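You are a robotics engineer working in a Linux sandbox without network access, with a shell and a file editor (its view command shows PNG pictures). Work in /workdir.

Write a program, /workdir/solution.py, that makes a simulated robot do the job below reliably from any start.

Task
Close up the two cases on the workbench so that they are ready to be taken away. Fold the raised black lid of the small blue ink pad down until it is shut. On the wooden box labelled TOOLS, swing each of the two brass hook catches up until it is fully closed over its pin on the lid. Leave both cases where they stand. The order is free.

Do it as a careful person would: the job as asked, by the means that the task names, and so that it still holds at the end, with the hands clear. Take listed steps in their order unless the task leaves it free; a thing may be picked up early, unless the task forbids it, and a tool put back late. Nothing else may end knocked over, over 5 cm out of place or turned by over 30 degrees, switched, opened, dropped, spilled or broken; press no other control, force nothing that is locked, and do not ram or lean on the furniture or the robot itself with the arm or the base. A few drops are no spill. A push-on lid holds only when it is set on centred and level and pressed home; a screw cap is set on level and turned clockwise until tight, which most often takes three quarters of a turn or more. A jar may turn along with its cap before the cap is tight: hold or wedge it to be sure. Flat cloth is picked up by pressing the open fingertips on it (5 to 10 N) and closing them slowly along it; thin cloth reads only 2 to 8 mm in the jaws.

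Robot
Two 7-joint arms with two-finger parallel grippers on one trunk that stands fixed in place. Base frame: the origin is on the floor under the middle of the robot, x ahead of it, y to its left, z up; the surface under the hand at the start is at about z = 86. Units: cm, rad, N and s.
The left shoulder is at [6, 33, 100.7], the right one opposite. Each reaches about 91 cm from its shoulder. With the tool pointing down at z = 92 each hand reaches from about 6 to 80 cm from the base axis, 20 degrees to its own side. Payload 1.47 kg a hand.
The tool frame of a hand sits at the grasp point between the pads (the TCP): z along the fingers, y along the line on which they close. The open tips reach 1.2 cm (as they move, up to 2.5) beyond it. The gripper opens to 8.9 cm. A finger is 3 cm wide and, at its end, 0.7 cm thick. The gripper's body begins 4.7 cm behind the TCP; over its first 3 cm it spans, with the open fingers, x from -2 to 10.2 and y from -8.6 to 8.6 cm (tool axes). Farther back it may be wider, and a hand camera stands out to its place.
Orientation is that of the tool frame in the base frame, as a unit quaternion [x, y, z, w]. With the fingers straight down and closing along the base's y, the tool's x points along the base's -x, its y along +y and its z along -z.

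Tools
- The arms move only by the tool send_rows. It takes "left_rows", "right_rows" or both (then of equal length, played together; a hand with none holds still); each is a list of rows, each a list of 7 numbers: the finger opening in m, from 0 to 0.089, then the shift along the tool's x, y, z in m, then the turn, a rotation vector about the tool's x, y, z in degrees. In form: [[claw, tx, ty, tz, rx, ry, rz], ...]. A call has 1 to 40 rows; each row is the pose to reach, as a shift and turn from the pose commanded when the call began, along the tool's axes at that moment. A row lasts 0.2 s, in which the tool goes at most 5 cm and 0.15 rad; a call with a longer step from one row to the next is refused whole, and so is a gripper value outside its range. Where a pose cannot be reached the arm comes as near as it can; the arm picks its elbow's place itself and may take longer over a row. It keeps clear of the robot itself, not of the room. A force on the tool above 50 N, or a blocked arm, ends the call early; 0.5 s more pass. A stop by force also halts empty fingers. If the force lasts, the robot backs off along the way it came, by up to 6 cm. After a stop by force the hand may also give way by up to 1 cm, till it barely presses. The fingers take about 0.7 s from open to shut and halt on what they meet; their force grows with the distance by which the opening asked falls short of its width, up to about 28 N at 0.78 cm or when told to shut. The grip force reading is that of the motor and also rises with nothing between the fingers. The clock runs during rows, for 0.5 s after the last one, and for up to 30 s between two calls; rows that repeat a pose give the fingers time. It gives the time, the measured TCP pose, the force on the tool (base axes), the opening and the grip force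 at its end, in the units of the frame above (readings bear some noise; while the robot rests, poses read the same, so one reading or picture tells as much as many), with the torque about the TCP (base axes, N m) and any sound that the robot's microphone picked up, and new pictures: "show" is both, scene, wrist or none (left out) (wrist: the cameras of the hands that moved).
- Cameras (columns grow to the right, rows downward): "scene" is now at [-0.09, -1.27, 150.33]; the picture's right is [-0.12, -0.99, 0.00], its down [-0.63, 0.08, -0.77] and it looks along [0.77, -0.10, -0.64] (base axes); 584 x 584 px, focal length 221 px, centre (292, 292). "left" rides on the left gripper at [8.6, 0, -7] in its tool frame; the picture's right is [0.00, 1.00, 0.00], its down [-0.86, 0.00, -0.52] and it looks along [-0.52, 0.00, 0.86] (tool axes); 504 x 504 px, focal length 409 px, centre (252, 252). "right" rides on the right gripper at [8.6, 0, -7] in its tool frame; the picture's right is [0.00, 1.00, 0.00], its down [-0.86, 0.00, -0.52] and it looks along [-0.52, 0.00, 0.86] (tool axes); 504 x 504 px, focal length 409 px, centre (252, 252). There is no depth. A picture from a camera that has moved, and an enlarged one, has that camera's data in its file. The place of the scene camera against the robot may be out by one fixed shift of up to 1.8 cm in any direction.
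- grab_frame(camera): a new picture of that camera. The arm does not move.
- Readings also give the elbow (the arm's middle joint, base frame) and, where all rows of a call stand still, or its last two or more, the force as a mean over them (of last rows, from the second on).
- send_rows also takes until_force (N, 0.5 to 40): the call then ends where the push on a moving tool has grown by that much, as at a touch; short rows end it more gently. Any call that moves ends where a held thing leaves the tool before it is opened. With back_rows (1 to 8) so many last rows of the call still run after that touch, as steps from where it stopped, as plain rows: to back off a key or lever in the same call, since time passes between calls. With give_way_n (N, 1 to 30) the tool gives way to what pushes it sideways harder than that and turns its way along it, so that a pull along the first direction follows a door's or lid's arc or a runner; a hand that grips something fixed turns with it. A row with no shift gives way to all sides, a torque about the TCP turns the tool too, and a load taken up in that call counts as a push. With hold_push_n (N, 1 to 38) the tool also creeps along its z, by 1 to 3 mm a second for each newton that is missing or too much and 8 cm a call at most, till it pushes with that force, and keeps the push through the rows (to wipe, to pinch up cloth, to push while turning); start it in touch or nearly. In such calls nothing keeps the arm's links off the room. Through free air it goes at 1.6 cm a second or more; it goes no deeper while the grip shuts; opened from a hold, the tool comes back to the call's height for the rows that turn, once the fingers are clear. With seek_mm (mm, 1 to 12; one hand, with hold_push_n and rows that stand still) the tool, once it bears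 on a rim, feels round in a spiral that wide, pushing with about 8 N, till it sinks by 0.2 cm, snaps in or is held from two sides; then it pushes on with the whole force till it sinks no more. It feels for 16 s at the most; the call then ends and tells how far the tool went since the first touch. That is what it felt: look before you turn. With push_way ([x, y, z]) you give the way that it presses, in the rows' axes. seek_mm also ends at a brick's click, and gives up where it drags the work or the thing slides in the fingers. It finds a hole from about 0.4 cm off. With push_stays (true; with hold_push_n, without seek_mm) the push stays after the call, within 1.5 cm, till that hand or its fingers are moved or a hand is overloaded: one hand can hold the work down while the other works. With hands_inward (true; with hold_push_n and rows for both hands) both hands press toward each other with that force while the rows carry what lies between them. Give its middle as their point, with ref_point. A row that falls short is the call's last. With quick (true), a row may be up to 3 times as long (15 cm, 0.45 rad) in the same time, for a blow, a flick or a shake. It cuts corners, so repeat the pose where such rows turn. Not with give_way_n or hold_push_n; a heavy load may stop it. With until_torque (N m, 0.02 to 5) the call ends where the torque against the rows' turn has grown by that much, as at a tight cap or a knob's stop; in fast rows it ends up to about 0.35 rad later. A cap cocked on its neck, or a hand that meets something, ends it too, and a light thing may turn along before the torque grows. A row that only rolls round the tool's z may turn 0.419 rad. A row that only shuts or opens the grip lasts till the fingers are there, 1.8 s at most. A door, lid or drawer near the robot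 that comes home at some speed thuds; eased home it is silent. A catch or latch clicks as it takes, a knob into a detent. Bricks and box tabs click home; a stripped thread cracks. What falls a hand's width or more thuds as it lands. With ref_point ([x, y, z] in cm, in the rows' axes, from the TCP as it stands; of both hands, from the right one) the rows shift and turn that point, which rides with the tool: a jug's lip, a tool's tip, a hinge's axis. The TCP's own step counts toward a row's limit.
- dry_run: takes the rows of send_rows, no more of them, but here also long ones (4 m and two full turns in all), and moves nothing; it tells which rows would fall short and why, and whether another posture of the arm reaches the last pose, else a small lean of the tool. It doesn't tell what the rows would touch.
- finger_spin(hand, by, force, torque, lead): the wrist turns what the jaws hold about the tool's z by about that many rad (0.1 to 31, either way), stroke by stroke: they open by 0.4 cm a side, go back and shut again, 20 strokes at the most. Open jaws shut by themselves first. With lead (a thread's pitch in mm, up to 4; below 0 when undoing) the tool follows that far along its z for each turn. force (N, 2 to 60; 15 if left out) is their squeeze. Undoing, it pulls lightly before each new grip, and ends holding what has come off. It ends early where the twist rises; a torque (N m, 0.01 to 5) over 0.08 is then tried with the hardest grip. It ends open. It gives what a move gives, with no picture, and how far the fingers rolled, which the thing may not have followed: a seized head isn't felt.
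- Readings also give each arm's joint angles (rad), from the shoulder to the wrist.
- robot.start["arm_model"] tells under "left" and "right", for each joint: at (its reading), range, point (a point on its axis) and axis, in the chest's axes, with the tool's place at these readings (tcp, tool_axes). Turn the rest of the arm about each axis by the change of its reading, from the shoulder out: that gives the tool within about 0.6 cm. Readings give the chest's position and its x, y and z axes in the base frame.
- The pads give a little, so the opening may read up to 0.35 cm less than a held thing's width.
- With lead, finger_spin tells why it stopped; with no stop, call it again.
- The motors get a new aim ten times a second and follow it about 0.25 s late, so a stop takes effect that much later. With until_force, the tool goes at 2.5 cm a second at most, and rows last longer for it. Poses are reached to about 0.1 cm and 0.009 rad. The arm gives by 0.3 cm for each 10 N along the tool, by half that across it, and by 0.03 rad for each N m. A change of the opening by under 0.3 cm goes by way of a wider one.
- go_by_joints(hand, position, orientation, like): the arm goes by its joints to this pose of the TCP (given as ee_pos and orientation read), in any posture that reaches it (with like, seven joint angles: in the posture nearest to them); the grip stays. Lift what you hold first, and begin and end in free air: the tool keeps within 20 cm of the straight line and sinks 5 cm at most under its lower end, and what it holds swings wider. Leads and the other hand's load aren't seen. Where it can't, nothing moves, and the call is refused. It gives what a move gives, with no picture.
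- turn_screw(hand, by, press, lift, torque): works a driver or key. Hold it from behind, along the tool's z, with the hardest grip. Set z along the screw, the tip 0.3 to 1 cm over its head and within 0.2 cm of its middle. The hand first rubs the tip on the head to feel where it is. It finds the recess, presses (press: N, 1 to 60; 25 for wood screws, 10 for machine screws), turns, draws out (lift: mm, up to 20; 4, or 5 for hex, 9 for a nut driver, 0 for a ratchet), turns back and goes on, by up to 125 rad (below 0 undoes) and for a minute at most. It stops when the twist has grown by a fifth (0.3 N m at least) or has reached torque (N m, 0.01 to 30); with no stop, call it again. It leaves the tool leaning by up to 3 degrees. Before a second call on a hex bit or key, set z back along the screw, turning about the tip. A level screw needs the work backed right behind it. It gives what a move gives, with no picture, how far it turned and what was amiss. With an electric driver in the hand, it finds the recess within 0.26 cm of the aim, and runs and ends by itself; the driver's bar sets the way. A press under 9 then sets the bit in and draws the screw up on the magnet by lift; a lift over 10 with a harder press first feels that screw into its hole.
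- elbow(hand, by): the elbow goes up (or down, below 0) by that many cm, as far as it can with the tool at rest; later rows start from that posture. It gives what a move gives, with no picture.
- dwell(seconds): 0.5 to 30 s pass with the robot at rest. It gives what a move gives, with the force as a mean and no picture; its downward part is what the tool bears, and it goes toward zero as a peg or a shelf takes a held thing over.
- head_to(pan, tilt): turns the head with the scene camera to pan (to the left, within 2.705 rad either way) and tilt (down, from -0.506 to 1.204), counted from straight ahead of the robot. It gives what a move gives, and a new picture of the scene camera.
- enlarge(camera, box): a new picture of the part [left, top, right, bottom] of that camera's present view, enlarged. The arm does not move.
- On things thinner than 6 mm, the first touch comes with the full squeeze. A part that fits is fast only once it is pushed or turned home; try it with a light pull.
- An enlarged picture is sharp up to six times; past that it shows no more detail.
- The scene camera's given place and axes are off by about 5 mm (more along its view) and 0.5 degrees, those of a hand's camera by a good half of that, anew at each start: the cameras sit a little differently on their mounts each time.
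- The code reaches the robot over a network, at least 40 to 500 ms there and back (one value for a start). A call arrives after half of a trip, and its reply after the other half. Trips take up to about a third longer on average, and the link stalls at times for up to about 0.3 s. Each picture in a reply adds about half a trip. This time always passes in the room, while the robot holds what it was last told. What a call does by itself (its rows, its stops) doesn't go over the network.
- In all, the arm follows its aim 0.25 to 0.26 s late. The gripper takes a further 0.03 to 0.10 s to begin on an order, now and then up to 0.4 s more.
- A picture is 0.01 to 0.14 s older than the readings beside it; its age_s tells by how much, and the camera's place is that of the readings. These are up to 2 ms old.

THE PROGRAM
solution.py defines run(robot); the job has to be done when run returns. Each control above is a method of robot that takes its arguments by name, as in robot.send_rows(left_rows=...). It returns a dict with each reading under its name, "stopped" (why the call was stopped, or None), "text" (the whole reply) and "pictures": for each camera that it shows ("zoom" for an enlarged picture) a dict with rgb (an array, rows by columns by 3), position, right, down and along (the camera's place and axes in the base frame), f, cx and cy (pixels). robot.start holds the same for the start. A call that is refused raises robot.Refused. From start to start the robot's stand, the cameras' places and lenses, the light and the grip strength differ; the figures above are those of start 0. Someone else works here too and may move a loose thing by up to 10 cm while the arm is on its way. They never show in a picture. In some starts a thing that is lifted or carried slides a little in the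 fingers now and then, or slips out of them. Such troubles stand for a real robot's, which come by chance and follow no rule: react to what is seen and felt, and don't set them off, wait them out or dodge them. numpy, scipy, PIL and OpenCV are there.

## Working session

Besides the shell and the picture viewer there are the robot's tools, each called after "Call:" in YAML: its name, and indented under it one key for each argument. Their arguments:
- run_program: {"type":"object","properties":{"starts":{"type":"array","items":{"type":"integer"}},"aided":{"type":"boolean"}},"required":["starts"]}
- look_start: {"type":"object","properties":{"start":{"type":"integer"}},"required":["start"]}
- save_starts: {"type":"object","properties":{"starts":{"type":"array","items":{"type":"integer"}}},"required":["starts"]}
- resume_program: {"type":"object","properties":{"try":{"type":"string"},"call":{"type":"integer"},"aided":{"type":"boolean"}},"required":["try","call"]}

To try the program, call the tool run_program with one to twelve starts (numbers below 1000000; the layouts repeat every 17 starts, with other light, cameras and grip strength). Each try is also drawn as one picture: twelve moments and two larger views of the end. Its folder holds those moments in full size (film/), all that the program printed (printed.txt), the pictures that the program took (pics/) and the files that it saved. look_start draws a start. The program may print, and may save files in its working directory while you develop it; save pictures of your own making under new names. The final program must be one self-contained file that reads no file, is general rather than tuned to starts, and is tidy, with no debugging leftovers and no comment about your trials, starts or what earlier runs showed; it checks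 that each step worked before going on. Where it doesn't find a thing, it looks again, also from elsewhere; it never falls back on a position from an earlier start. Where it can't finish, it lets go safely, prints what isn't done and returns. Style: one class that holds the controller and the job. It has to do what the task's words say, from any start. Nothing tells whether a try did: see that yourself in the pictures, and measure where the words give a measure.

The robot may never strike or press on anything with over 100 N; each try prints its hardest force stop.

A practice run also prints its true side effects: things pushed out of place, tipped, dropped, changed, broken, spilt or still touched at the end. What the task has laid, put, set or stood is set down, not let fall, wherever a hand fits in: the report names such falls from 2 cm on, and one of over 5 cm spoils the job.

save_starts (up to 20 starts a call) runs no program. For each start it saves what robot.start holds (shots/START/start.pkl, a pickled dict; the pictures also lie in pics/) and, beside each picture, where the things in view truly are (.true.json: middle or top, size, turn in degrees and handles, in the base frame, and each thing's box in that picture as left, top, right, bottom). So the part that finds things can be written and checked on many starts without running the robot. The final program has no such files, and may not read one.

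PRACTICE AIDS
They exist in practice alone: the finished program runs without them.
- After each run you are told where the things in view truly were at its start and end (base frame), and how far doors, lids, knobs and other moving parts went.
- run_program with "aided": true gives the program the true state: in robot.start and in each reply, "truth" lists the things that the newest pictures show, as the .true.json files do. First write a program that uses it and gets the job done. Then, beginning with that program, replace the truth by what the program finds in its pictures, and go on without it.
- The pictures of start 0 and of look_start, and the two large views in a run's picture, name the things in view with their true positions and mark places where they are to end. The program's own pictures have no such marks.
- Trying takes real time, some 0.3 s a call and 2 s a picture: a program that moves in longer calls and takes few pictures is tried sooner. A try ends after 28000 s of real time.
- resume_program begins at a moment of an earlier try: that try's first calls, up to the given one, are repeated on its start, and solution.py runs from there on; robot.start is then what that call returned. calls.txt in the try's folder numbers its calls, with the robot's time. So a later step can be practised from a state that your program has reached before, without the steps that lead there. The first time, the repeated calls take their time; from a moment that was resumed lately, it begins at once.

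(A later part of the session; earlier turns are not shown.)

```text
left None 6 goal [ 36.  29. 122.] err [ 0.01 -0.04  0.18] 0.007 F [0.3, 0.2, 0.1] stop  t 73.2 q [0.703, -0.492, -0.342, 1.717, -0.171, 1.883, -2.794] elb [-0.28, 40.4, 128.88]  [-0.0, 0.0, 0.0, -0.0]

start 5: the program ran to its end; ended at 71 s after 30 calls; force stops 0; side effects: none; picture: runs/010_start5/film.png
truly, at the start (base frame, cm): ink pad lid middle [42.0, 4.5, 91.5], turned to 100.2 degrees (shut 0.0, open 150.0); left tool box catch middle [57.7, 17.0, 99.6], turned to 70.0 degrees (shut 0.0, open 70.0); right tool box catch middle [57.7, -13.1, 99.6], turned to 70.0 degrees (shut 0.0, open 70.0); ink pad middle [42.0, 0.0, 86.8], turned 0.0 degrees; tool box lid middle [67.9, 2.0, 103.5], turned to -0.0 degrees (shut 0.0, open 105.0); tool box middle [68.4, 2.0, 94.5], turned -90.0 degrees
truly, at the end (base frame, cm): ink pad lid middle [41.8, 0.2, 87.7], turned to -0.0 degrees (shut 0.0, open 150.0); left tool box catch middle [57.7, 15.2, 101.9], turned to 0.0 degrees (shut 0.0, open 70.0); right tool box catch middle [57.7, -11.6, 101.7], turned to 10.6 degrees (shut 0.0, open 70.0)
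truly, parts that move: ink pad lid turns from 0 (shut) to 150 (open) degrees: 100.2 at the start, -0 to 100.2 on the way, -0 at the end; left tool box catch turns from 0 (shut) to 70 (open) degrees: 70 at the start, -0 to 70 on the way, 0 at the end; right tool box catch turns from 0 (shut) to 70 (open) degrees: 70 at the start, 10.5 to 70 on the way, 10.6 at the end; tool box lid turns from 0 (shut) to 105 (open) degrees: -0 at the start, -0 to -0 on the way, -0 at the end
hutfar 4 goal [ 41.4  -5.5 112.4] err [-0.09 -0.08 -0.18] 0.007 F [0.6, -0.1, 0.1] stop  t 44.1 q [1.745, -0.55, -0.674, 2.103, -0.831, 1.3, -1.878] elb [11.07, -44.21, 127.69]  [-0.0, 70.0, 10.5, -0.0]
right None 8 goal [ 36. -29. 122.] err [-0.13  0.21  0.26] 0.004 F [-0.7, 0.0, -0.7] stop  t 46.3 q [1.607, -0.799, -0.661, 1.663, -0.536, 2.094, -2.318] elb [9.8, -51.02, 124.06]  [-0.0, 70.0, 10.5]
left leftfar 7 goal [ 41.4   9.5 112.4] err [-0.07 -0.03  0.06] 0.004 F [-0.2, -0.4, -0.7] stop  t 49.0 q [0.714, -0.494, 0.028, 2.218, -0.384, 1.047, -2.272] elb [-0.87, 38.91, 129.03]  [-0.0, 70.0, 10.5, -0.0]
left leftnear 4 goal [ 50.4  16.  106.4] err [ 0.06  0.07 -0.02] 0.003 F [-0.3, -0.4, 0.0] stop  t 50.4 q [0.41, -0.457, -0.007, 2.522, -0.92, 0.393, -1.991] elb [-1.75, 36.58, 129.05]  [-0.0, 70.0, 10.5, -0.0]
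left None 5 goal [51.23 18.67 96.88] err [0.04 0.08 0.08] 0.004 F [0.4, -0.5, -0.6] stop  t 55.1 q [0.154, -0.278, 0.112, 2.546, -1.909, 0.209, -1.047] elb [2.93, 33.05, 130.59]  [-0.0, 70.0, 10.5, -0.0]
left None 7 goal [54.73 18.67 96.88] err [ 0.02  0.04 -0.11] 0.004 F [0.3, -0.1, -0.4] stop  t 57.8 q [0.15, -0.155, 0.096, 2.431, -1.962, 0.209, -1.018] elb [6.48, 32.43, 130.39]  [-0.0, 70.0, 10.5, -0.0]
left None 19 goal [ 54.73  17.85 101.82] err [-0.06 -0.07 -0.05] 0.006 F [0.9, 1.0, -1.5] stop  t 62.1 q [0.138, -0.258, 0.11, 2.45, -1.504, 0.185, -1.471] elb [3.3, 32.67, 130.59]  [-0.0, 15.5, 10.5, -0.0]
left None 23 goal [ 54.73  15.9  102.46] err [ 0.01  1.19 -0.16] 0.006 F [0.2, 1.3, -0.1] stop stopped in row 10 (l t 64.7 q [0.148, -0.26, 0.12, 2.442, -1.477, 0.199, -1.482] elb [3.17, 32.75, 130.29]  [-0.0, -0.0, 10.6, -0.0]
left None 5 goal [ 50.74  17.89 102.3 ] err [-0.05  0.12  0.12] 0.009 F [-0.3, 0.7, 0.0] stop  t 66.3 q [0.168, -0.417, 0.101, 2.587, -1.408, 0.183, -1.552] elb [-1.25, 33.79, 129.47]  [-0.0, 0.0, 10.6, -0.0]
left leftshut 2 goal [ 50.4  16.  106.4] err [-0.01  0.   -0.02] 0.004 F [0.0, -0.5, -0.1] stop  t 67.3 q [0.396, -0.457, 0.012, 2.522, -0.911, 0.394, -1.997] elb [-1.64, 36.35, 129.28]  [-0.0, 0.0, 10.6, -0.0]
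left leftshutfar 4 goal [ 41.4   9.5 112.4] err [ 0.   -0.01 -0.25] 0.005 F [0.3, 0.3, -0.1] stop  t 68.9 q [0.702, -0.489, 0.038, 2.222, -0.379, 1.044, -2.271] elb [-1.05, 38.73, 129.23]  [-0.0, 0.0, 10.6, -0.0]
left None 7 goal [ 36.  29. 122.] err [ 0.12 -0.08  0.13] 0.009 F [-1.1, 0.6, -0.4] stop  t 71.0 q [0.684, -0.487, -0.339, 1.716, -0.157, 1.878, -2.81] elb [0.0, 40.16, 128.89]  [-0.0, 0.0, 10.6]

start 6: the program ran to its end; ended at 75 s after 30 calls; force stops 0; side effects: none; picture: runs/010_start6/film.png
truly, at the start (base frame, cm): ink pad lid middle [42.0, -0.5, 91.5], turned to 100.2 degrees (shut 0.0, open 150.0); left tool box catch middle [57.7, 12.0, 99.6], turned to 70.0 degrees (shut 0.0, open 70.0); right tool box catch middle [57.7, -18.1, 99.6], turned to 70.0 degrees (shut 0.0, open 70.0); ink pad middle [42.0, -5.0, 86.8], turned 0.0 degrees; tool box lid middle [67.9, -3.0, 103.5], turned to -0.0 degrees (shut 0.0, open 105.0)
truly, at the end (base frame, cm): ink pad lid middle [41.9, -4.9, 87.7], turned to -0.0 degrees (shut 0.0, open 150.0); left tool box catch middle [57.7, 10.2, 101.9], turned to 0.0 degrees (shut 0.0, open 70.0); right tool box catch middle [57.7, -16.2, 101.9], turned to 0.0 degrees (shut 0.0, open 70.0); ink pad middle [41.9, -4.6, 86.8], turned 0.0 degrees
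truly, parts that move: ink pad lid turns from 0 (shut) to 150 (open) degrees: 100.2 at the start, -0 to 100.2 on the way, -0 at the end; left tool box catch turns from 0 (shut) to 70 (open) degrees: 70 at the start, -0 to 70 on the way, 0 at the end; right tool box catch turns from 0 (shut) to 70 (open) degrees: 70 at the start, -0 to 70 on the way, 0 at the end; tool box lid turns from 0 (shut) to 105 (open) degrees: -0 at the start, -0 to -0 on the way, -0 at the end

right rightshutfar 4 goal [ 41.4 -10.5 112.4] err [ 0.05 -0.03  0.08] 0.009 F [0.5, 0.9, -0.4] stop  t 47.0 q [1.525, -0.642, -0.557, 2.194, -0.796, 1.279, -1.983] elb [8.05, -47.25, 126.75]  [-0.0, 70.0, 0.0, -0.0]
right None 7 goal [ 36. -29. 122.] err [-0.02  0.08 -0.03] 0.007 F [0.7, -0.2, -1.1] stop  t 49.1 q [1.487, -0.75, -0.651, 1.688, -0.482, 2.037, -2.391] elb [7.88, -50.06, 125.02]  [-0.0, 70.0, 0.0]
left leftfar 8 goal [ 41.4   4.5 112.4] err [0.02 0.03 0.05] 0.002 F [0.1, -0.2, -0.4] stop  t 52.3 q [1.141, -0.375, -0.237, 2.096, -0.55, 1.127, -2.065] elb [4.37, 38.91, 129.9]  [-0.0, 70.0, 0.0, -0.0]
left leftnear 4 goal [ 50.4  11.  106.4] err [-0.04 -0.01 -0.01] 0.003 F [0.5, 0.3, 0.7] stop  t 54.6 q [0.939, -0.386, -0.339, 2.405, -1.14, 0.613, -1.754] elb [3.65, 39.23, 129.69]  [-0.0, 70.0, 0.0, -0.0]
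left None 5 goal [51.23 13.67 96.88] err [ 0.04 -0.06 -0.06] 0.003 F [-0.8, 0.3, 0.1] stop  t 59.3 q [0.806, -0.232, -0.347, 2.513, -1.759, 0.433, -1.147] elb [6.22, 35.57, 130.79]  [-0.0, 70.0, 0.0, -0.0]
left None 7 goal [54.73 13.67 96.88] err [-0.   -0.03 -0.  ] 0.003 F [0.1, -0.7, -0.3] stop  t 61.4 q [0.784, -0.122, -0.38, 2.403, -1.785, 0.365, -1.134] elb [8.19, 33.43, 130.57]  [-0.0, 70.0, 0.0, -0.0]
left None 19 goal [ 54.73  12.85 101.82] err [-0.04 -0.04  0.06] 0.003 F [0.5, 1.3, -0.5] stop  t 65.8 q [0.789, -0.213, -0.349, 2.388, -1.522, 0.405, -1.415] elb [6.19, 35.29, 130.44]  [-0.0, 15.3, 0.0, -0.0]
left None 21 goal [ 54.73  10.9  102.46] err [ 0.04  1.18 -0.11] 0.006 F [-0.7, 1.6, 0.0] stop stopped in row 11 (l t 68.8 q [0.799, -0.208, -0.337, 2.37, -1.484, 0.428, -1.443] elb [6.34, 34.98, 130.56]  [-0.0, -0.0, 0.0, -0.0]
left None 5 goal [ 50.77  12.88 102.35] err [ 0.03  0.02 -0.12] 0.009 F [0.4, 0.1, -0.2] stop  t 70.4 q [0.794, -0.349, -0.295, 2.503, -1.491, 0.469, -1.436] elb [3.55, 37.87, 129.95]  [-0.0, 0.0, 0.0, -0.0]
left leftshut 2 goal [ 50.4  11.  106.4] err [-0.03  0.02  0.1 ] 0.005 F [0.2, 0.2, 0.2] stop  t 71.5 q [0.878, -0.38, -0.286, 2.405, -1.112, 0.599, -1.773] elb [3.09, 38.63, 129.7]  [-0.0, 0.0, 0.0, -0.0]
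left leftshutfar 4 goal [ 41.4   4.5 112.4] err [-0.03 -0.01 -0.07] 0.005 F [0.0, -0.3, -0.2] stop  t 73.1 q [1.089, -0.377, -0.194, 2.108, -0.534, 1.108, -2.075] elb [4.17, 38.9, 129.89]  [-0.0, 0.0, 0.0, -0.0]
left None 8 goal [ 36.  29. 122.] err [-0.08 -0.15  0.13] 0.004 F [1.0, 0.3, -0.2] stop  t 75.4 q [1.047, -0.565, -0.518, 1.703, -0.286, 1.93, -2.644] elb [2.3, 44.67, 127.92]  [-0.0, 0.0, 0.0]

start 7: the program ran to its end; ended at 81 s after 30 calls; force stops 0; side effects: none; picture: runs/010_start7/film.png
truly, at the start (base frame, cm): ink pad lid middle [42.0, 9.5, 91.5], turned to 100.2 degrees (shut 0.0, open 150.0); left tool box catch middle [57.7, 22.0, 99.6], turned to 70.0 degrees (shut 0.0, open 70.0); right tool box catch middle [57.7, -8.1, 99.6], turned to 70.0 degrees (shut 0.0, open 70.0); ink pad middle [42.0, 5.0, 86.8], turned 0.0 degrees; tool box lid middle [67.9, 7.0, 103.5], turned to -0.0 degrees (shut 0.0, open 105.0)
truly, at the end (base frame, cm): ink pad lid middle [42.0, 4.8, 87.7], turned to -0.0 degrees (shut 0.0, open 150.0); left tool box catch middle [57.7, 20.2, 101.9], turned to 0.0 degrees (shut 0.0, open 70.0); right tool box catch middle [57.7, -6.2, 101.9], turned to 0.0 degrees (shut 0.0, open 70.0); tool box lid middle [67.9, 7.0, 103.5], turned to -0.0 degrees (shut 0.0, open 105.0); ink pad middle [42.0, 5.0, 86.8], turned 0.0 degrees
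truly, parts that move: ink pad lid turns from 0 (shut) to 150 (open) degrees: 100.2 at the start, -0 to 100.2 on the way, -0 at the end; left tool box catch turns from 0 (shut) to 70 (open) degrees: 70 at the start, -0 to 70 on the way, 0 at the end; right tool box catch turns from 0 (shut) to 70 (open) degrees: 70 at the start, -0 to 70 on the way, 0 at the end; tool box lid turns from 0 (shut) to 105 (open) degrees: -0 at the start, -0 to -0 on the way, -0 at the end
ghtshutfar 4 goal [ 41.4  -0.5 112.4] err [ 0.   -0.09 -0.2 ] 0.008 F [-0.1, 0.1, 0.1] stop  t 51.2 q [-0.291, -0.545, 0.946, 2.035, 0.133, 1.016, -2.519] elb [-5.1, -25.28, 127.29]  [-0.0, 70.0, 0.0, -0.0]
right None 9 goal [ 36. -29. 122.] err [-0.24 -0.09  0.01] 0.01 F [-0.5, 1.0, 0.0] stop  t 54.0 q [-0.012, -0.457, 0.084, 1.731, 0.049, 1.864, -3.065] elb [-2.17, -32.6, 129.15]  [-0.0, 70.0, 0.0, -0.0]
left leftfar 6 goal [ 41.4  14.5 112.4] err [ 0.13 -0.05  0.  ] 0.004 F [0.2, -0.5, 0.0] stop  t 56.0 q [1.094, -0.642, -0.326, 2.279, -0.613, 1.15, -2.185] elb [1.42, 45.94, 127.17]  [-0.0, 70.0, 0.0, -0.0]
left leftnear 4 goal [ 50.4  21.  106.4] err [0.02 0.17 0.06] 0.004 F [0.0, 1.0, 0.7] stop  t 57.7 q [0.853, -0.606, -0.501, 2.553, -1.208, 0.546, -1.936] elb [-0.58, 44.23, 127.24]  [-0.0, 70.0, 0.0, -0.0]
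left None 5 goal [51.23 23.67 96.88] err [-0.09 -0.08  0.02] 0.001 F [-0.4, 0.1, 0.2] stop  t 62.7 q [0.768, -0.396, -0.609, 2.613, -1.986, 0.314, -1.21] elb [2.77, 40.4, 129.54]  [-0.0, 70.0, 0.0, -0.0]
left None 8 goal [54.73 23.67 96.88] err [-0.   -0.03 -0.03] 0.005 F [-0.9, 0.4, 0.1] stop  t 65.1 q [0.817, -0.248, -0.679, 2.478, -2.079, 0.248, -1.093] elb [6.11, 37.74, 130.19]  [-0.0, 70.0, 0.0, -0.0]
left None 19 goal [ 54.73  22.85 101.82] err [ 0.02 -0.11  0.04] 0.009 F [-0.7, 1.8, 0.6] stop  t 69.7 q [0.771, -0.36, -0.6, 2.487, -1.679, 0.276, -1.504] elb [3.57, 39.37, 129.74]  [-0.0, 14.1, 0.0, -0.0]
left None 21 goal [ 54.73  20.9  102.46] err [ 0.02  1.21 -0.09] 0.009 F [-0.1, 1.5, -0.2] stop stopped in row 13 (l t 73.1 q [0.775, -0.363, -0.585, 2.484, -1.632, 0.29, -1.55] elb [3.41, 39.67, 129.55]  [-0.0, -0.0, 0.0, -0.0]
left None 5 goal [ 50.75  22.91 102.37] err [-0.06 -0.07 -0.03] 0.006 F [-0.4, -0.5, -0.3] stop  t 74.9 q [0.726, -0.534, -0.513, 2.625, -1.621, 0.37, -1.58] elb [-0.32, 41.96, 128.1]  [-0.0, 0.0, 0.0, -0.0]
left leftshut 2 goal [ 50.4  21.  106.4] err [ 0.11 -0.02 -0.01] 0.003 F [-0.3, -0.3, 0.7] stop  t 76.2 q [0.82, -0.59, -0.475, 2.553, -1.187, 0.522, -1.941] elb [-0.52, 43.81, 127.56]  [-0.0, 0.0, 0.0, -0.0]
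left leftshutfar 4 goal [ 41.4  14.5 112.4] err [-0.2   0.07  0.02] 0.005 F [0.2, -0.8, 0.4] stop  t 78.1 q [1.077, -0.653, -0.309, 2.292, -0.611, 1.147, -2.185] elb [0.97, 45.93, 126.9]  [-0.0, 0.0, 0.0, -0.0]
left None 6 goal [ 36.  29. 122.] err [ 0.22 -0.1   0.28] 0.008 F [0.0, 1.0, -0.3] stop  t 80.5 q [1.082, -0.56, -0.543, 1.686, -0.295, 1.941, -2.637] elb [2.78, 44.68, 127.98]  [-0.0, 0.0, 0.0, -0.0]

start 8: the program ran to its end; ended at 72 s after 30 calls; force stops 0; side effects: none; picture: runs/010_start8/film.png
truly, at the start (base frame, cm): ink pad lid middle [42.0, 4.5, 91.5], turned to 100.2 degrees (shut 0.0, open 150.0); left tool box catch middle [57.7, 17.0, 99.6], turned to 70.0 degrees (shut 0.0, open 70.0); right tool box catch middle [57.7, -13.1, 99.6], turned to 70.0 degrees (shut 0.0, open 70.0); tool box lid middle [67.9, 2.0, 103.5], turned to -0.0 degrees (shut 0.0, open 105.0); ink pad middle [42.0, 0.0, 86.8], turned 0.0 degrees
truly, at the end (base frame, cm): ink pad lid middle [42.0, -0.1, 87.7], turned to -0.0 degrees (shut 0.0, open 150.0); left tool box catch middle [57.7, 15.2, 101.9], turned to 0.0 degrees (shut 0.0, open 70.0); right tool box catch middle [57.7, -11.2, 101.9], turned to 0.0 degrees (shut 0.0, open 70.0)
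truly, parts that move: ink pad lid turns from 0 (shut) to 150 (open) degrees: 100.2 at the start, -0 to 100.2 on the way, -0 at the end; left tool box catch turns from 0 (shut) to 70 (open) degrees: 70 at the start, -0 to 70 on the way, 0 at the end; right tool box catch turns from 0 (shut) to 70 (open) degrees: 70 at the start, -0 to 70 on the way, 0 at the end; tool box lid turns from 0 (shut) to 105 (open) degrees: -0 at the start, -0 to -0 on the way, -0 at the end
 -0.0]
right rightshutfar 4 goal [ 41.4  -5.5 112.4] err [ 0.1   0.14 -0.01] 0.005 F [0.2, -0.5, -0.6] stop  t 45.0 q [-1.34, 0.559, 2.433, 2.086, -0.855, 1.325, -1.868] elb [11.95, -44.28, 127.79]  [-0.0, 70.0, 0.0, -0.0]
right None 8 goal [ 36. -29. 122.] err [-0.17  0.11  0.06] 0.003 F [-0.1, -0.6, 0.0] stop  t 47.3 q [-1.487, 0.836, 2.48, 1.669, -0.562, 2.112, -2.285] elb [10.92, -51.52, 123.28]  [-0.0, 70.0, 0.0]
left leftfar 7 goal [ 41.4   9.5 112.4] err [0.15 0.01 0.  ] 0.002 F [-0.4, -0.7, -0.8] stop  t 49.3 q [0.99, -0.497, -0.185, 2.204, -0.518, 1.1, -2.169] elb [1.44, 41.51, 129.01]  [-0.0, 70.0, 0.0, -0.0]
left leftnear 4 goal [ 50.4  16.  106.4] err [-0.17 -0.07  0.02] 0.005 F [0.7, 0.0, 0.0] stop  t 50.9 q [0.738, -0.476, -0.278, 2.501, -1.108, 0.517, -1.866] elb [0.17, 40.21, 129.02]  [-0.0, 70.0, 0.0, -0.0]
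left None 5 goal [51.23 18.67 96.88] err [ 0.09  0.08 -0.09] 0.002 F [-0.1, -0.2, -0.5] stop  t 55.6 q [0.586, -0.288, -0.295, 2.564, -1.895, 0.309, -1.122] elb [4.01, 36.14, 130.25]  [-0.0, 70.0, 0.0, -0.0]
left None 7 goal [54.73 18.67 96.88] err [-0.   -0.05  0.08] 0.002 F [-0.4, -0.2, 0.5] stop  t 57.6 q [0.583, -0.171, -0.323, 2.443, -1.923, 0.26, -1.096] elb [6.81, 34.36, 130.2]  [-0.0, 70.0, 0.0, -0.0]
left None 19 goal [ 54.73  17.85 101.82] err [-0.06 -0.01  0.03] 0.004 F [-0.2, 0.9, -0.3] stop  t 62.0 q [0.567, -0.271, -0.283, 2.449, -1.58, 0.279, -1.452] elb [4.21, 36.03, 130.3]  [-0.0, 16.1, 0.0, -0.0]
left None 23 goal [ 54.73  15.9  102.46] err [-0.01  1.21 -0.11] 0.004 F [0.7, 0.5, -0.2] stop stopped in row 11 (l t 64.9 q [0.578, -0.269, -0.271, 2.44, -1.539, 0.297, -1.477] elb [4.21, 36.03, 130.3]  [-0.0, -0.0, 0.0, -0.0]
left None 5 goal [ 50.72  17.91 102.35] err [-0.02  0.04 -0.11] 0.008 F [-0.3, 0.6, 0.3] stop  t 66.5 q [0.574, -0.421, -0.232, 2.576, -1.506, 0.358, -1.51] elb [0.42, 37.89, 129.52]  [-0.0, 0.0, 0.0, -0.0]
left leftshut 2 goal [ 50.4  16.  106.4] err [ 0.11 -0.22  0.  ] 0.004 F [0.3, 0.1, -0.6] stop  t 67.5 q [0.693, -0.463, -0.243, 2.496, -1.08, 0.492, -1.88] elb [0.33, 39.3, 129.26]  [-0.0, 0.0, 0.0, -0.0]
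left leftshutfar 4 goal [ 41.4   9.5 112.4] err [-0.17  0.22 -0.09] 0.005 F [0.1, 0.1, 0.3] stop  t 69.7 q [0.949, -0.508, -0.152, 2.222, -0.503, 1.091, -2.182] elb [1.05, 41.48, 128.6]  [-0.0, 0.0, 0.0, -0.0]
left None 7 goal [ 36.  29. 122.] err [0.1  0.13 0.13] 0.009 F [-0.2, 0.3, 0.2] stop  t 71.8 q [0.944, -0.543, -0.478, 1.71, -0.25, 1.908, -2.698] elb [1.44, 43.38, 128.05]  [-0.0, 0.0, 0.0]

start 9: the program ran to its end; ended at 80 s after 30 calls; force stops 0; side effects: none; picture: runs/010_start9/film.png
truly, at the start (base frame, cm): ink pad lid middle [42.0, 9.5, 91.5], turned to 100.2 degrees (shut 0.0, open 150.0); left tool box catch middle [57.7, 22.1, 99.6], turned to 70.0 degrees (shut 0.0, open 70.0); right tool box catch middle [57.7, -8.1, 99.6], turned to 70.0 degrees (shut 0.0, open 70.0); ink pad middle [42.0, 5.0, 86.8], turned 0.0 degrees; tool box lid middle [67.9, 7.0, 103.5], turned to -0.0 degrees (shut 0.0, open 105.0); tool box middle [68.4, 7.0, 94.5], turned -90.0 degrees
truly, at the end (base frame, cm): ink pad lid middle [42.0, 4.9, 87.7], turned to -0.0 degrees (shut 0.0, open 150.0); left tool box catch middle [57.7, 20.2, 101.9], turned to 0.0 degrees (shut 0.0, open 70.0); right tool box catch middle [57.7, -6.2, 101.9], turned to 0.0 degrees (shut 0.0, open 70.0); tool box lid middle [67.9, 7.0, 103.5], turned to -0.0 degrees (shut 0.0, open 105.0); ink pad middle [42.0, 5.1, 86.8], turned 0.0 degrees
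truly, parts that move: ink pad lid turns from 0 (shut) to 150 (open) degrees: 100.2 at the start, -0 to 100.2 on the way, -0 at the end; left tool box catch turns from 0 (shut) to 70 (open) degrees: 70 at the start, -0 to 70 on the way, 0 at the end; right tool box catch turns from 0 (shut) to 70 (open) degrees: 70 at the start, -0 to 70 on the way, 0 at the end; tool box lid turns from 0 (shut) to 105 (open) degrees: -0 at the start, -0 to -0 on the way, -0 at the end
 goal [ 41.4  -0.5 112.4] err [ 0.04 -0.09 -0.35] 0.008 F [1.6, -0.5, -0.2] stop  t 50.6 q [-1.159, 0.438, 2.302, 1.986, -0.84, 1.307, -1.82] elb [13.3, -39.87, 128.95]  [-0.0, 70.0, 0.0, -0.0]
right None 9 goal [ 36. -29. 122.] err [-0.08  0.13  0.1 ] 0.006 F [-0.1, 0.3, 0.4] stop  t 53.4 q [-1.407, 0.876, 2.477, 1.655, -0.597, 2.15, -2.229] elb [12.47, -52.13, 122.64]  [-0.0, 70.0, 0.0, -0.0]
left leftfar 6 goal [ 41.4  14.5 112.4] err [-0.1  -0.04 -0.05] 0.002 F [0.7, -0.7, -0.7] stop  t 55.7 q [1.147, -0.66, -0.354, 2.283, -0.648, 1.169, -2.155] elb [1.69, 46.43, 126.75]  [-0.0, 70.0, 0.0, -0.0]
left leftnear 4 goal [ 50.4  21.  106.4] err [0.09 0.16 0.1 ] 0.005 F [0.9, -0.3, -0.6] stop  t 57.5 q [0.916, -0.623, -0.548, 2.545, -1.223, 0.579, -1.936] elb [-0.02, 45.28, 127.02]  [-0.0, 70.0, 0.0, -0.0]
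left None 5 goal [51.23 23.67 96.88] err [ 0.07 -0.06 -0.25] 0.005 F [-0.5, -0.1, 0.2] stop  t 62.4 q [0.846, -0.407, -0.682, 2.615, -2.023, 0.344, -1.194] elb [3.36, 41.04, 129.29]  [-0.0, 70.0, 0.0, -0.0]
left None 7 goal [54.73 23.67 96.88] err [-0.08 -0.18  0.24] 0.004 F [-0.2, -0.6, -0.2] stop  t 64.6 q [0.878, -0.272, -0.735, 2.485, -2.021, 0.264, -1.166] elb [6.33, 38.25, 129.88]  [-0.0, 70.0, 0.0, -0.0]
left None 19 goal [ 54.73  22.85 101.82] err [ 0.01  0.18 -0.17] 0.005 F [-0.5, 0.8, -0.7] stop  t 69.2 q [0.798, -0.365, -0.632, 2.491, -1.723, 0.284, -1.48] elb [3.4, 39.71, 129.82]  [-0.0, 20.4, 0.0, -0.0]
left None 24 goal [ 54.73  20.9  102.46] err [ 0.02  1.21 -0.09] 0.002 F [-0.2, 1.1, -0.5] stop stopped in row 13 (l t 72.6 q [0.834, -0.377, -0.628, 2.484, -1.644, 0.323, -1.539] elb [3.71, 40.18, 129.63]  [-0.0, -0.0, 0.0, -0.0]
left None 5 goal [ 50.75  22.91 102.37] err [-0.03  0.15 -0.22] 0.002 F [0.4, -0.7, 0.9] stop  t 74.3 q [0.775, -0.548, -0.562, 2.627, -1.628, 0.389, -1.588] elb [-0.25, 42.89, 127.69]  [-0.0, 0.0, 0.0, -0.0]
left leftshut 2 goal [ 50.4  21.  106.4] err [-0.14 -0.24 -0.08] 0.003 F [0.8, -0.2, 1.2] stop  t 75.6 q [0.862, -0.604, -0.497, 2.555, -1.21, 0.552, -1.923] elb [-0.4, 44.35, 127.29]  [-0.0, 0.0, 0.0, -0.0]
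left leftshutfar 4 goal [ 41.4  14.5 112.4] err [0.32 0.15 0.19] 0.007 F [-0.4, -0.4, -0.2] stop  t 77.3 q [1.114, -0.648, -0.346, 2.274, -0.623, 1.154, -2.187] elb [1.25, 45.76, 127.03]  [-0.0, 0.0, 0.0, -0.0]
left None 6 goal [ 36.  29. 122.] err [-0.09  0.07  0.38] 0.008 F [1.2, -0.6, -1.0] stop  t 79.4 q [1.11, -0.588, -0.541, 1.695, -0.319, 1.946, -2.62] elb [2.82, 45.44, 127.46]  [-0.0, 0.0, 0.0, -0.0]

start 10: the program ran to its end; ended at 79 s after 30 calls; force stops 0; side effects: none; picture: runs/010_start10/film.png
truly, at the start (base frame, cm): ink pad lid middle [42.0, 4.5, 91.5], turned to 100.2 degrees (shut 0.0, open 150.0); left tool box catch middle [57.7, 17.1, 99.6], turned to 70.0 degrees (shut 0.0, open 70.0); right tool box catch middle [57.7, -13.1, 99.6], turned to 70.0 degrees (shut 0.0, open 70.0); tool box lid middle [67.9, 2.0, 103.5], turned to -0.0 degrees (shut 0.0, open 105.0); ink pad middle [42.0, 0.0, 86.8], turned 0.0 degrees
truly, at the end (base frame, cm): ink pad lid middle [41.9, 0.2, 87.7], turned to -0.0 degrees (shut 0.0, open 150.0); left tool box catch middle [57.7, 15.2, 101.9], turned to 0.0 degrees (shut 0.0, open 70.0); right tool box catch middle [57.7, -11.2, 101.9], turned to 0.0 degrees (shut 0.0, open 70.0)
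truly, parts that move: ink pad lid turns from 0 (shut) to 150 (open) degrees: 100.2 at the start, -0 to 100.2 on the way, -0 at the end; left tool box catch turns from 0 (shut) to 70 (open) degrees: 70 at the start, -0 to 70 on the way, 0 at the end; right tool box catch turns from 0 (shut) to 70 (open) degrees: 70 at the start, -0 to 70 on the way, 0 at the end; tool box lid turns from 0 (shut) to 105 (open) degrees: -0 at the start, -0 to -0 on the way, -0 at the end
ht rightshutfar 4 goal [ 41.4  -5.5 112.4] err [-0.19  0.21 -0.1 ] 0.002 F [0.0, -0.5, 0.5] stop  t 49.3 q [1.744, -0.536, -0.668, 2.094, -0.826, 1.302, -1.876] elb [11.23, -43.83, 127.87]  [-0.0, 70.0, 0.0, -0.0]
right None 8 goal [ 36. -29. 122.] err [ 0.23 -0.06 -0.1 ] 0.005 F [0.4, 0.9, -0.9] stop  t 51.8 q [1.616, -0.817, -0.67, 1.674, -0.548, 2.087, -2.32] elb [9.97, -51.64, 123.69]  [-0.0, 70.0, 0.0]
left leftfar 7 goal [ 41.4   9.5 112.4] err [-0.04  0.18  0.21] 0.0 F [-0.4, -0.5, 1.0] stop  t 54.8 q [0.866, -0.499, -0.089, 2.211, -0.459, 1.08, -2.215] elb [0.18, 40.58, 128.67]  [-0.0, 70.0, 0.0, -0.0]
left leftnear 4 goal [ 50.4  16.  106.4] err [ 0.02 -0.19 -0.22] 0.002 F [-0.2, 0.5, -0.6] stop  t 56.5 q [0.574, -0.456, -0.147, 2.512, -1.026, 0.442, -1.916] elb [-0.48, 37.98, 129.28]  [-0.0, 70.0, 0.0, -0.0]
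left None 5 goal [51.23 18.67 96.88] err [0.12 0.13 0.08] 0.003 F [-0.9, 0.4, 0.8] stop  t 62.0 q [0.386, -0.278, -0.11, 2.555, -1.892, 0.258, -1.101] elb [3.43, 34.86, 130.39]  [-0.0, 70.0, 0.0, -0.0]
left None 7 goal [54.73 18.67 96.88] err [-0.15 -0.06 -0.11] 0.003 F [-0.1, 0.1, -0.7] stop  t 64.2 q [0.386, -0.162, -0.129, 2.443, -1.941, 0.237, -1.059] elb [6.53, 33.34, 130.33]  [-0.0, 70.0, 0.0, -0.0]
left None 20 goal [ 54.73  17.85 101.82] err [ 0.05 -0.1   0.07] 0.009 F [-0.1, 1.6, 0.1] stop  t 68.9 q [0.375, -0.257, -0.099, 2.445, -1.546, 0.248, -1.449] elb [4.08, 34.35, 130.32]  [-0.0, 13.8, 0.0, -0.0]
left None 22 goal [ 54.73  15.9  102.46] err [ 0.04  1.21 -0.16] 0.008 F [-0.8, 2.1, -0.7] stop stopped in row 12 (l t 72.2 q [0.386, -0.258, -0.091, 2.44, -1.499, 0.26, -1.496] elb [3.97, 34.36, 130.43]  [-0.0, -0.0, 0.0, -0.0]
left None 5 goal [ 50.77  17.91 102.3 ] err [-0.15  0.07  0.03] 0.008 F [0.0, -0.4, 0.0] stop  t 73.9 q [0.384, -0.415, -0.079, 2.581, -1.492, 0.274, -1.497] elb [-0.43, 36.01, 129.46]  [-0.0, 0.0, 0.0, -0.0]
left leftshut 2 goal [ 50.4  16.  106.4] err [0.12 0.2  0.19] 0.006 F [0.8, 0.3, 0.9] stop  t 75.1 q [0.553, -0.461, -0.133, 2.506, -0.981, 0.447, -1.963] elb [-0.71, 37.88, 129.48]  [-0.0, 0.0, 0.0, -0.0]
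left leftshutfar 4 goal [ 41.4   9.5 112.4] err [-0.25 -0.15 -0.28] 0.009 F [-0.6, 0.0, -0.3] stop  t 76.8 q [0.833, -0.501, -0.059, 2.231, -0.44, 1.054, -2.22] elb [-0.21, 40.38, 128.92]  [-0.0, 0.0, 0.0, -0.0]
left None 7 goal [ 36.  29. 122.] err [ 0.16 -0.13  0.2 ] 0.006 F [-0.2, 0.4, 0.3] stop  t 79.2 q [0.805, -0.504, -0.401, 1.709, -0.202, 1.894, -2.754] elb [0.8, 41.59, 128.96]  [-0.0, 0.0, 0.0]

start 11: the program ran to its end; ended at 77 s after 30 calls; force stops 0; side effects: none; picture: runs/010_start11/film.png
truly, at the start (base frame, cm): ink pad lid middle [42.0, 9.5, 91.5], turned to 100.2 degrees (shut 0.0, open 150.0); left tool box catch middle [57.7, 22.0, 99.6], turned to 70.0 degrees (shut 0.0, open 70.0); right tool box catch middle [57.7, -8.1, 99.6], turned to 70.0 degrees (shut 0.0, open 70.0); ink pad middle [42.0, 5.0, 86.8], turned 0.0 degrees; tool box lid middle [67.9, 7.0, 103.5], turned to -0.0 degrees (shut 0.0, open 105.0)
truly, at the end (base frame, cm): ink pad lid middle [42.0, 4.9, 87.7], turned to -0.0 degrees (shut 0.0, open 150.0); left tool box catch middle [57.7, 20.2, 101.9], turned to 0.0 degrees (shut 0.0, open 70.0); right tool box catch middle [57.7, -6.2, 101.9], turned to 0.0 degrees (shut 0.0, open 70.0); tool box lid middle [67.9, 7.0, 103.5], turned to -0.0 degrees (shut 0.0, open 105.0); ink pad middle [42.0, 5.2, 86.8], turned 0.0 degrees
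truly, parts that move: ink pad lid turns from 0 (shut) to 150 (open) degrees: 100.2 at the start, -0 to 100.2 on the way, -0 at the end; left tool box catch turns from 0 (shut) to 70 (open) degrees: 70 at the start, -0 to 70 on the way, 0 at the end; right tool box catch turns from 0 (shut) to 70 (open) degrees: 70 at the start, -0 to 70 on the way, 0 at the end; tool box lid turns from 0 (shut) to 105 (open) degrees: -0 at the start, -0 to -0 on the way, -0 at the end
t rightshutfar 4 goal [ 41.4  -0.5 112.4] err [-0.17 -0.29 -0.22] 0.01 F [0.4, 1.2, 0.0] stop  t 48.8 q [-1.141, 0.464, 2.3, 1.993, -0.857, 1.323, -1.806] elb [13.57, -40.4, 128.77]  [-0.0, 70.0, 0.0, -0.0]
right None 9 goal [ 36. -29. 122.] err [0.05 0.56 0.27] 0.007 F [-0.8, 0.5, 1.0] stop  t 51.4 q [-1.386, 0.869, 2.471, 1.642, -0.602, 2.157, -2.217] elb [12.98, -51.93, 122.74]  [-0.0, 70.0, 0.0, -0.0]
left leftfar 6 goal [ 41.4  14.5 112.4] err [-0.08 -0.07 -0.05] 0.002 F [0.0, 0.4, -0.2] stop  t 53.4 q [1.286, -0.689, -0.44, 2.271, -0.723, 1.227, -2.096] elb [3.98, 47.98, 126.28]  [-0.0, 70.0, 0.0, -0.0]
left leftnear 4 goal [ 50.4  21.  106.4] err [ 0.28  0.02 -0.15] 0.004 F [-0.6, 0.1, -1.0] stop  t 54.9 q [1.082, -0.675, -0.667, 2.534, -1.323, 0.674, -1.876] elb [1.9, 47.77, 126.1]  [-0.0, 70.0, 0.0, -0.0]
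left None 5 goal [51.23 23.67 96.88] err [-0.26  0.01  0.39] 0.004 F [0.3, 0.3, 0.1] stop  t 59.6 q [1.037, -0.538, -0.845, 2.648, -1.951, 0.469, -1.339] elb [3.19, 45.17, 127.65]  [-0.0, 70.0, 0.0, -0.0]
left None 8 goal [54.73 23.67 96.88] err [ 0.03  0.02 -0.09] 0.004 F [0.3, 0.1, 0.5] stop  t 61.9 q [1.143, -0.365, -0.977, 2.505, -2.028, 0.368, -1.225] elb [6.44, 41.81, 129.01]  [-0.0, 70.0, 0.0, -0.0]
left None 19 goal [ 54.73  22.85 101.82] err [ 0.06 -0.1  -0.07] 0.007 F [-1.4, 1.6, -0.3] stop  t 66.4 q [1.07, -0.463, -0.838, 2.496, -1.73, 0.431, -1.532] elb [4.69, 43.56, 128.54]  [-0.0, 14.3, 0.0, -0.0]
left None 22 goal [ 54.73  20.9  102.46] err [-0.01  1.2  -0.09] 0.007 F [0.0, 1.1, -0.1] stop stopped in row 13 (l t 69.7 q [1.072, -0.466, -0.819, 2.489, -1.669, 0.44, -1.573] elb [4.66, 43.46, 128.42]  [-0.0, -0.0, 0.0, -0.0]
left None 5 goal [ 50.72  22.9  102.37] err [-0.14 -0.08  0.07] 0.008 F [0.2, 0.1, -0.2] stop  t 71.4 q [0.97, -0.639, -0.707, 2.632, -1.662, 0.513, -1.614] elb [1.1, 46.7, 126.68]  [-0.0, 0.0, 0.0, -0.0]
left leftshut 2 goal [ 50.4  21.  106.4] err [ 0.1  -0.01  0.03] 0.009 F [0.3, -0.3, 0.6] stop  t 73.0 q [1.051, -0.668, -0.634, 2.538, -1.312, 0.67, -1.871] elb [1.29, 47.45, 126.46]  [-0.0, 0.0, 0.0, -0.0]
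left leftshutfar 4 goal [ 41.4  14.5 112.4] err [-0.26  0.25  0.04] 0.009 F [0.4, 0.7, 0.4] stop  t 74.6 q [1.236, -0.698, -0.41, 2.286, -0.698, 1.206, -2.122] elb [2.78, 47.93, 126.22]  [-0.0, 0.0, 0.0, -0.0]
left None 6 goal [ 36.  29. 122.] err [ 0.1  -0.28 -0.25] 0.007 F [0.4, -0.1, -0.3] stop  t 76.5 q [1.274, -0.648, -0.604, 1.709, -0.384, 1.965, -2.519] elb [4.56, 47.36, 126.92]  [-0.0, 0.0, 0.0, -0.0]

start 12: the program ran to its end; ended at 77 s after 30 calls; force stops 0; side effects: none; picture: runs/010_start12/film.png
truly, at the start (base frame, cm): ink pad lid middle [42.0, 4.5, 91.5], turned to 100.2 degrees (shut 0.0, open 150.0); left tool box catch middle [57.7, 17.0, 99.6], turned to 70.0 degrees (shut 0.0, open 70.0); right tool box catch middle [57.7, -13.1, 99.6], turned to 70.0 degrees (shut 0.0, open 70.0); ink pad middle [42.0, 0.0, 86.8], turned 0.0 degrees; tool box lid middle [67.9, 2.0, 103.5], turned to -0.0 degrees (shut 0.0, open 105.0)
truly, at the end (base frame, cm): ink pad lid middle [42.0, 0.1, 87.7], turned to -0.0 degrees (shut 0.0, open 150.0); left tool box catch middle [57.7, 15.2, 101.9], turned to 0.0 degrees (shut 0.0, open 70.0); right tool box catch middle [57.7, -11.2, 101.9], turned to 0.0 degrees (shut 0.0, open 70.0)
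truly, parts that move: ink pad lid turns from 0 (shut) to 150 (open) degrees: 100.2 at the start, -0 to 100.2 on the way, -0 at the end; left tool box catch turns from 0 (shut) to 70 (open) degrees: 70 at the start, -0 to 70 on the way, 0 at the end; right tool box catch turns from 0 (shut) to 70 (open) degrees: 70 at the start, -0 to 70 on the way, 0 at the end; tool box lid turns from 0 (shut) to 105 (open) degrees: -0 at the start, -0 to -0 on the way, -0 at the end
ht rightshutfar 4 goal [ 41.4  -5.5 112.4] err [-0.03  0.02 -0.11] 0.004 F [0.7, -0.9, -0.5] stop  t 48.9 q [1.728, -0.534, -0.661, 2.096, -0.819, 1.295, -1.881] elb [10.99, -43.66, 127.99]  [-0.0, 70.0, 0.0, -0.0]
right None 8 goal [ 36. -29. 122.] err [-0.09 -0.12  0.25] 0.006 F [0.0, -0.5, 0.0] stop  t 51.3 q [1.6, -0.808, -0.658, 1.669, -0.541, 2.093, -2.323] elb [9.91, -51.37, 123.85]  [-0.0, 70.0, 0.0]
left leftfar 7 goal [ 41.4   9.5 112.4] err [ 0.06  0.17 -0.02] 0.006 F [0.5, 0.6, 0.3] stop  t 53.4 q [0.969, -0.499, -0.169, 2.208, -0.508, 1.1, -2.182] elb [1.17, 41.31, 129.07]  [-0.0, 70.0, 0.0, -0.0]
left leftnear 4 goal [ 50.4  16.  106.4] err [ 0.06 -0.19 -0.03] 0.006 F [-0.7, -0.4, 0.6] stop  t 55.1 q [0.686, -0.463, -0.236, 2.498, -1.084, 0.492, -1.873] elb [0.17, 39.26, 129.18]  [-0.0, 70.0, 0.0, -0.0]
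left None 5 goal [51.23 18.67 96.88] err [0.01 0.1  0.15] 0.005 F [0.4, -0.5, -0.7] stop  t 59.9 q [0.559, -0.295, -0.269, 2.566, -1.894, 0.302, -1.124] elb [3.71, 36.16, 130.11]  [-0.0, 70.0, 0.0, -0.0]
left None 7 goal [54.73 18.67 96.88] err [-0.08 -0.11  0.01] 0.005 F [0.9, 0.7, 0.6] stop  t 62.0 q [0.559, -0.171, -0.291, 2.447, -1.923, 0.271, -1.086] elb [6.81, 34.48, 130.62]  [-0.0, 70.0, 0.0, -0.0]
left None 19 goal [ 54.73  17.85 101.82] err [-0.03  0.03 -0.11] 0.005 F [-0.3, 2.0, -0.9] stop  t 66.5 q [0.538, -0.265, -0.258, 2.449, -1.599, 0.271, -1.433] elb [4.35, 35.52, 130.21]  [-0.0, 18.0, 0.0, -0.0]
left None 24 goal [ 54.73  15.9  102.46] err [-0.01  1.19 -0.05] 0.012 F [-0.1, 1.1, 0.2] stop stopped in row 14 (l t 69.9 q [0.553, -0.269, -0.244, 2.44, -1.504, 0.3, -1.515] elb [4.26, 35.5, 130.31]  [-0.0, -0.0, 0.0, -0.0]
left None 5 goal [ 50.72  17.89 102.41] err [ 0.   -0.09  0.12] 0.008 F [-0.1, 0.4, -0.3] stop  t 71.6 q [0.548, -0.422, -0.215, 2.574, -1.491, 0.337, -1.515] elb [0.31, 37.87, 129.5]  [-0.0, 0.0, 0.0, -0.0]
left leftshut 2 goal [ 50.4  16.  106.4] err [ 0.06  0.13 -0.12] 0.005 F [-0.1, -0.3, 0.2] stop  t 72.7 q [0.672, -0.466, -0.23, 2.503, -1.068, 0.487, -1.897] elb [0.01, 39.4, 129.22]  [-0.0, 0.0, 0.0, -0.0]
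left leftshutfar 4 goal [ 41.4   9.5 112.4] err [-0.03 -0.07  0.04] 0.008 F [-1.7, -0.9, -0.1] stop  t 74.2 q [0.934, -0.499, -0.134, 2.213, -0.497, 1.086, -2.183] elb [0.69, 41.1, 128.8]  [-0.0, 0.0, 0.0, -0.0]
left None 7 goal [ 36.  29. 122.] err [-0.15 -0.06 -0.37] 0.006 F [-0.6, -0.7, -0.7] stop  t 76.4 q [0.93, -0.555, -0.464, 1.738, -0.248, 1.895, -2.695] elb [0.97, 43.66, 127.95]  [-0.0, 0.0, 0.0]

start 13: the program ran to its end; ended at 82 s after 30 calls; force stops 0; side effects: none; picture: runs/010_start13/film.png
truly, at the start (base frame, cm): ink pad lid middle [42.0, 9.5, 91.5], turned to 100.2 degrees (shut 0.0, open 150.0); left tool box catch middle [57.7, 22.0, 99.6], turned to 70.0 degrees (shut 0.0, open 70.0); right tool box catch middle [57.7, -8.1, 99.6], turned to 70.0 degrees (shut 0.0, open 70.0); ink pad middle [42.0, 5.0, 86.8], turned 0.0 degrees; tool box lid middle [67.9, 7.0, 103.5], turned to -0.0 degrees (shut 0.0, open 105.0)
truly, at the end (base frame, cm): ink pad lid middle [42.0, 4.9, 87.7], turned to -0.0 degrees (shut 0.0, open 150.0); left tool box catch middle [57.7, 20.2, 101.9], turned to 0.0 degrees (shut 0.0, open 70.0); right tool box catch middle [57.7, -6.2, 101.9], turned to 0.0 degrees (shut 0.0, open 70.0); tool box lid middle [67.9, 7.0, 103.5], turned to -0.0 degrees (shut 0.0, open 105.0); ink pad middle [42.0, 5.1, 86.8], turned 0.0 degrees
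truly, parts that move: ink pad lid turns from 0 (shut) to 150 (open) degrees: 100.2 at the start, -0 to 100.2 on the way, -0 at the end; left tool box catch turns from 0 (shut) to 70 (open) degrees: 70 at the start, -0 to 70 on the way, 0 at the end; right tool box catch turns from 0 (shut) to 70 (open) degrees: 70 at the start, -0 to 70 on the way, 0 at the end; tool box lid turns from 0 (shut) to 105 (open) degrees: -0 at the start, -0 to -0 on the way, -0 at the end
  -0.5 112.4] err [-0.06  0.05  0.12] 0.005 F [0.8, -0.6, -0.9] stop  t 52.7 q [-1.159, 0.428, 2.304, 1.967, -0.824, 1.318, -1.824] elb [13.14, -39.54, 128.62]  [-0.0, 70.0, 0.0, -0.0]
right None 9 goal [ 36. -29. 122.] err [-0.03  0.03 -0.19] 0.008 F [-0.1, 0.8, -0.7] stop  t 55.5 q [-1.408, 0.888, 2.48, 1.67, -0.607, 2.147, -2.234] elb [12.61, -52.36, 122.52]  [-0.0, 70.0, 0.0, -0.0]
left leftfar 6 goal [ 41.4  14.5 112.4] err [-0.12 -0.01  0.07] 0.007 F [0.3, -0.4, -0.7] stop  t 57.5 q [0.949, -0.623, -0.223, 2.286, -0.532, 1.115, -2.25] elb [-0.47, 44.27, 127.36]  [-0.0, 70.0, 0.0, -0.0]
left leftnear 4 goal [ 50.4  21.  106.4] err [ 0.11 -0.08  0.01] 0.006 F [0.2, -0.4, 0.7] stop  t 59.5 q [0.654, -0.553, -0.344, 2.567, -1.101, 0.438, -1.988] elb [-1.73, 41.19, 128.23]  [-0.0, 70.0, 0.0, -0.0]
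left None 5 goal [51.23 23.67 96.88] err [-0.05  0.08  0.12] 0.002 F [-0.3, -0.7, 0.1] stop  t 64.4 q [0.553, -0.349, -0.417, 2.595, -2.028, 0.236, -1.127] elb [2.33, 37.77, 129.79]  [-0.0, 70.0, 0.0, -0.0]
left None 8 goal [54.73 23.67 96.88] err [ 0.06 -0.04 -0.08] 0.002 F [-0.4, 0.5, -0.1] stop  t 66.8 q [0.592, -0.206, -0.466, 2.459, -2.107, 0.192, -1.026] elb [6.16, 35.86, 130.28]  [-0.0, 70.0, 0.0, -0.0]
left None 19 goal [ 54.73  22.85 101.82] err [-0.05  0.04 -0.05] 0.006 F [-0.3, 1.6, 0.5] stop  t 71.5 q [0.499, -0.311, -0.368, 2.484, -1.676, 0.182, -1.466] elb [2.93, 36.53, 129.85]  [-0.0, 17.4, 0.0, -0.0]
left None 23 goal [ 54.73  20.9  102.46] err [-0.01  1.21 -0.2 ] 0.006 F [-0.4, 1.4, 0.2] stop stopped in row 13 (l t 74.8 q [0.506, -0.314, -0.351, 2.48, -1.625, 0.197, -1.511] elb [2.95, 36.82, 130.31]  [-0.0, -0.0, 0.0, -0.0]
left None 5 goal [ 50.72  22.91 102.26] err [-0.08 -0.14  0.01] 0.004 F [-0.1, -0.4, 0.8] stop  t 76.7 q [0.485, -0.48, -0.316, 2.625, -1.569, 0.251, -1.578] elb [-1.31, 38.69, 129.09]  [-0.0, 0.0, 0.0, -0.0]
left leftshut 2 goal [ 50.4  21.  106.4] err [ 0.12  0.21 -0.03] 0.007 F [0.8, -1.1, -0.6] stop  t 77.9 q [0.639, -0.555, -0.337, 2.569, -1.066, 0.436, -2.023] elb [-2.37, 41.04, 128.71]  [-0.0, 0.0, 0.0, -0.0]
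left leftshutfar 4 goal [ 41.4  14.5 112.4] err [-0.01  0.28 -0.03] 0.012 F [-0.5, -0.3, 0.2] stop  t 79.6 q [0.909, -0.634, -0.206, 2.307, -0.518, 1.086, -2.269] elb [-1.42, 44.37, 127.14]  [-0.0, 0.0, 0.0, -0.0]
left None 6 goal [ 36.  29. 122.] err [ 0.03 -0.45  0.05] 0.009 F [-0.6, -0.6, 0.6] stop  t 81.8 q [0.918, -0.525, -0.456, 1.709, -0.234, 1.908, -2.695] elb [1.51, 42.64, 128.42]  [-0.0, 0.0, 0.0, -0.0]
```

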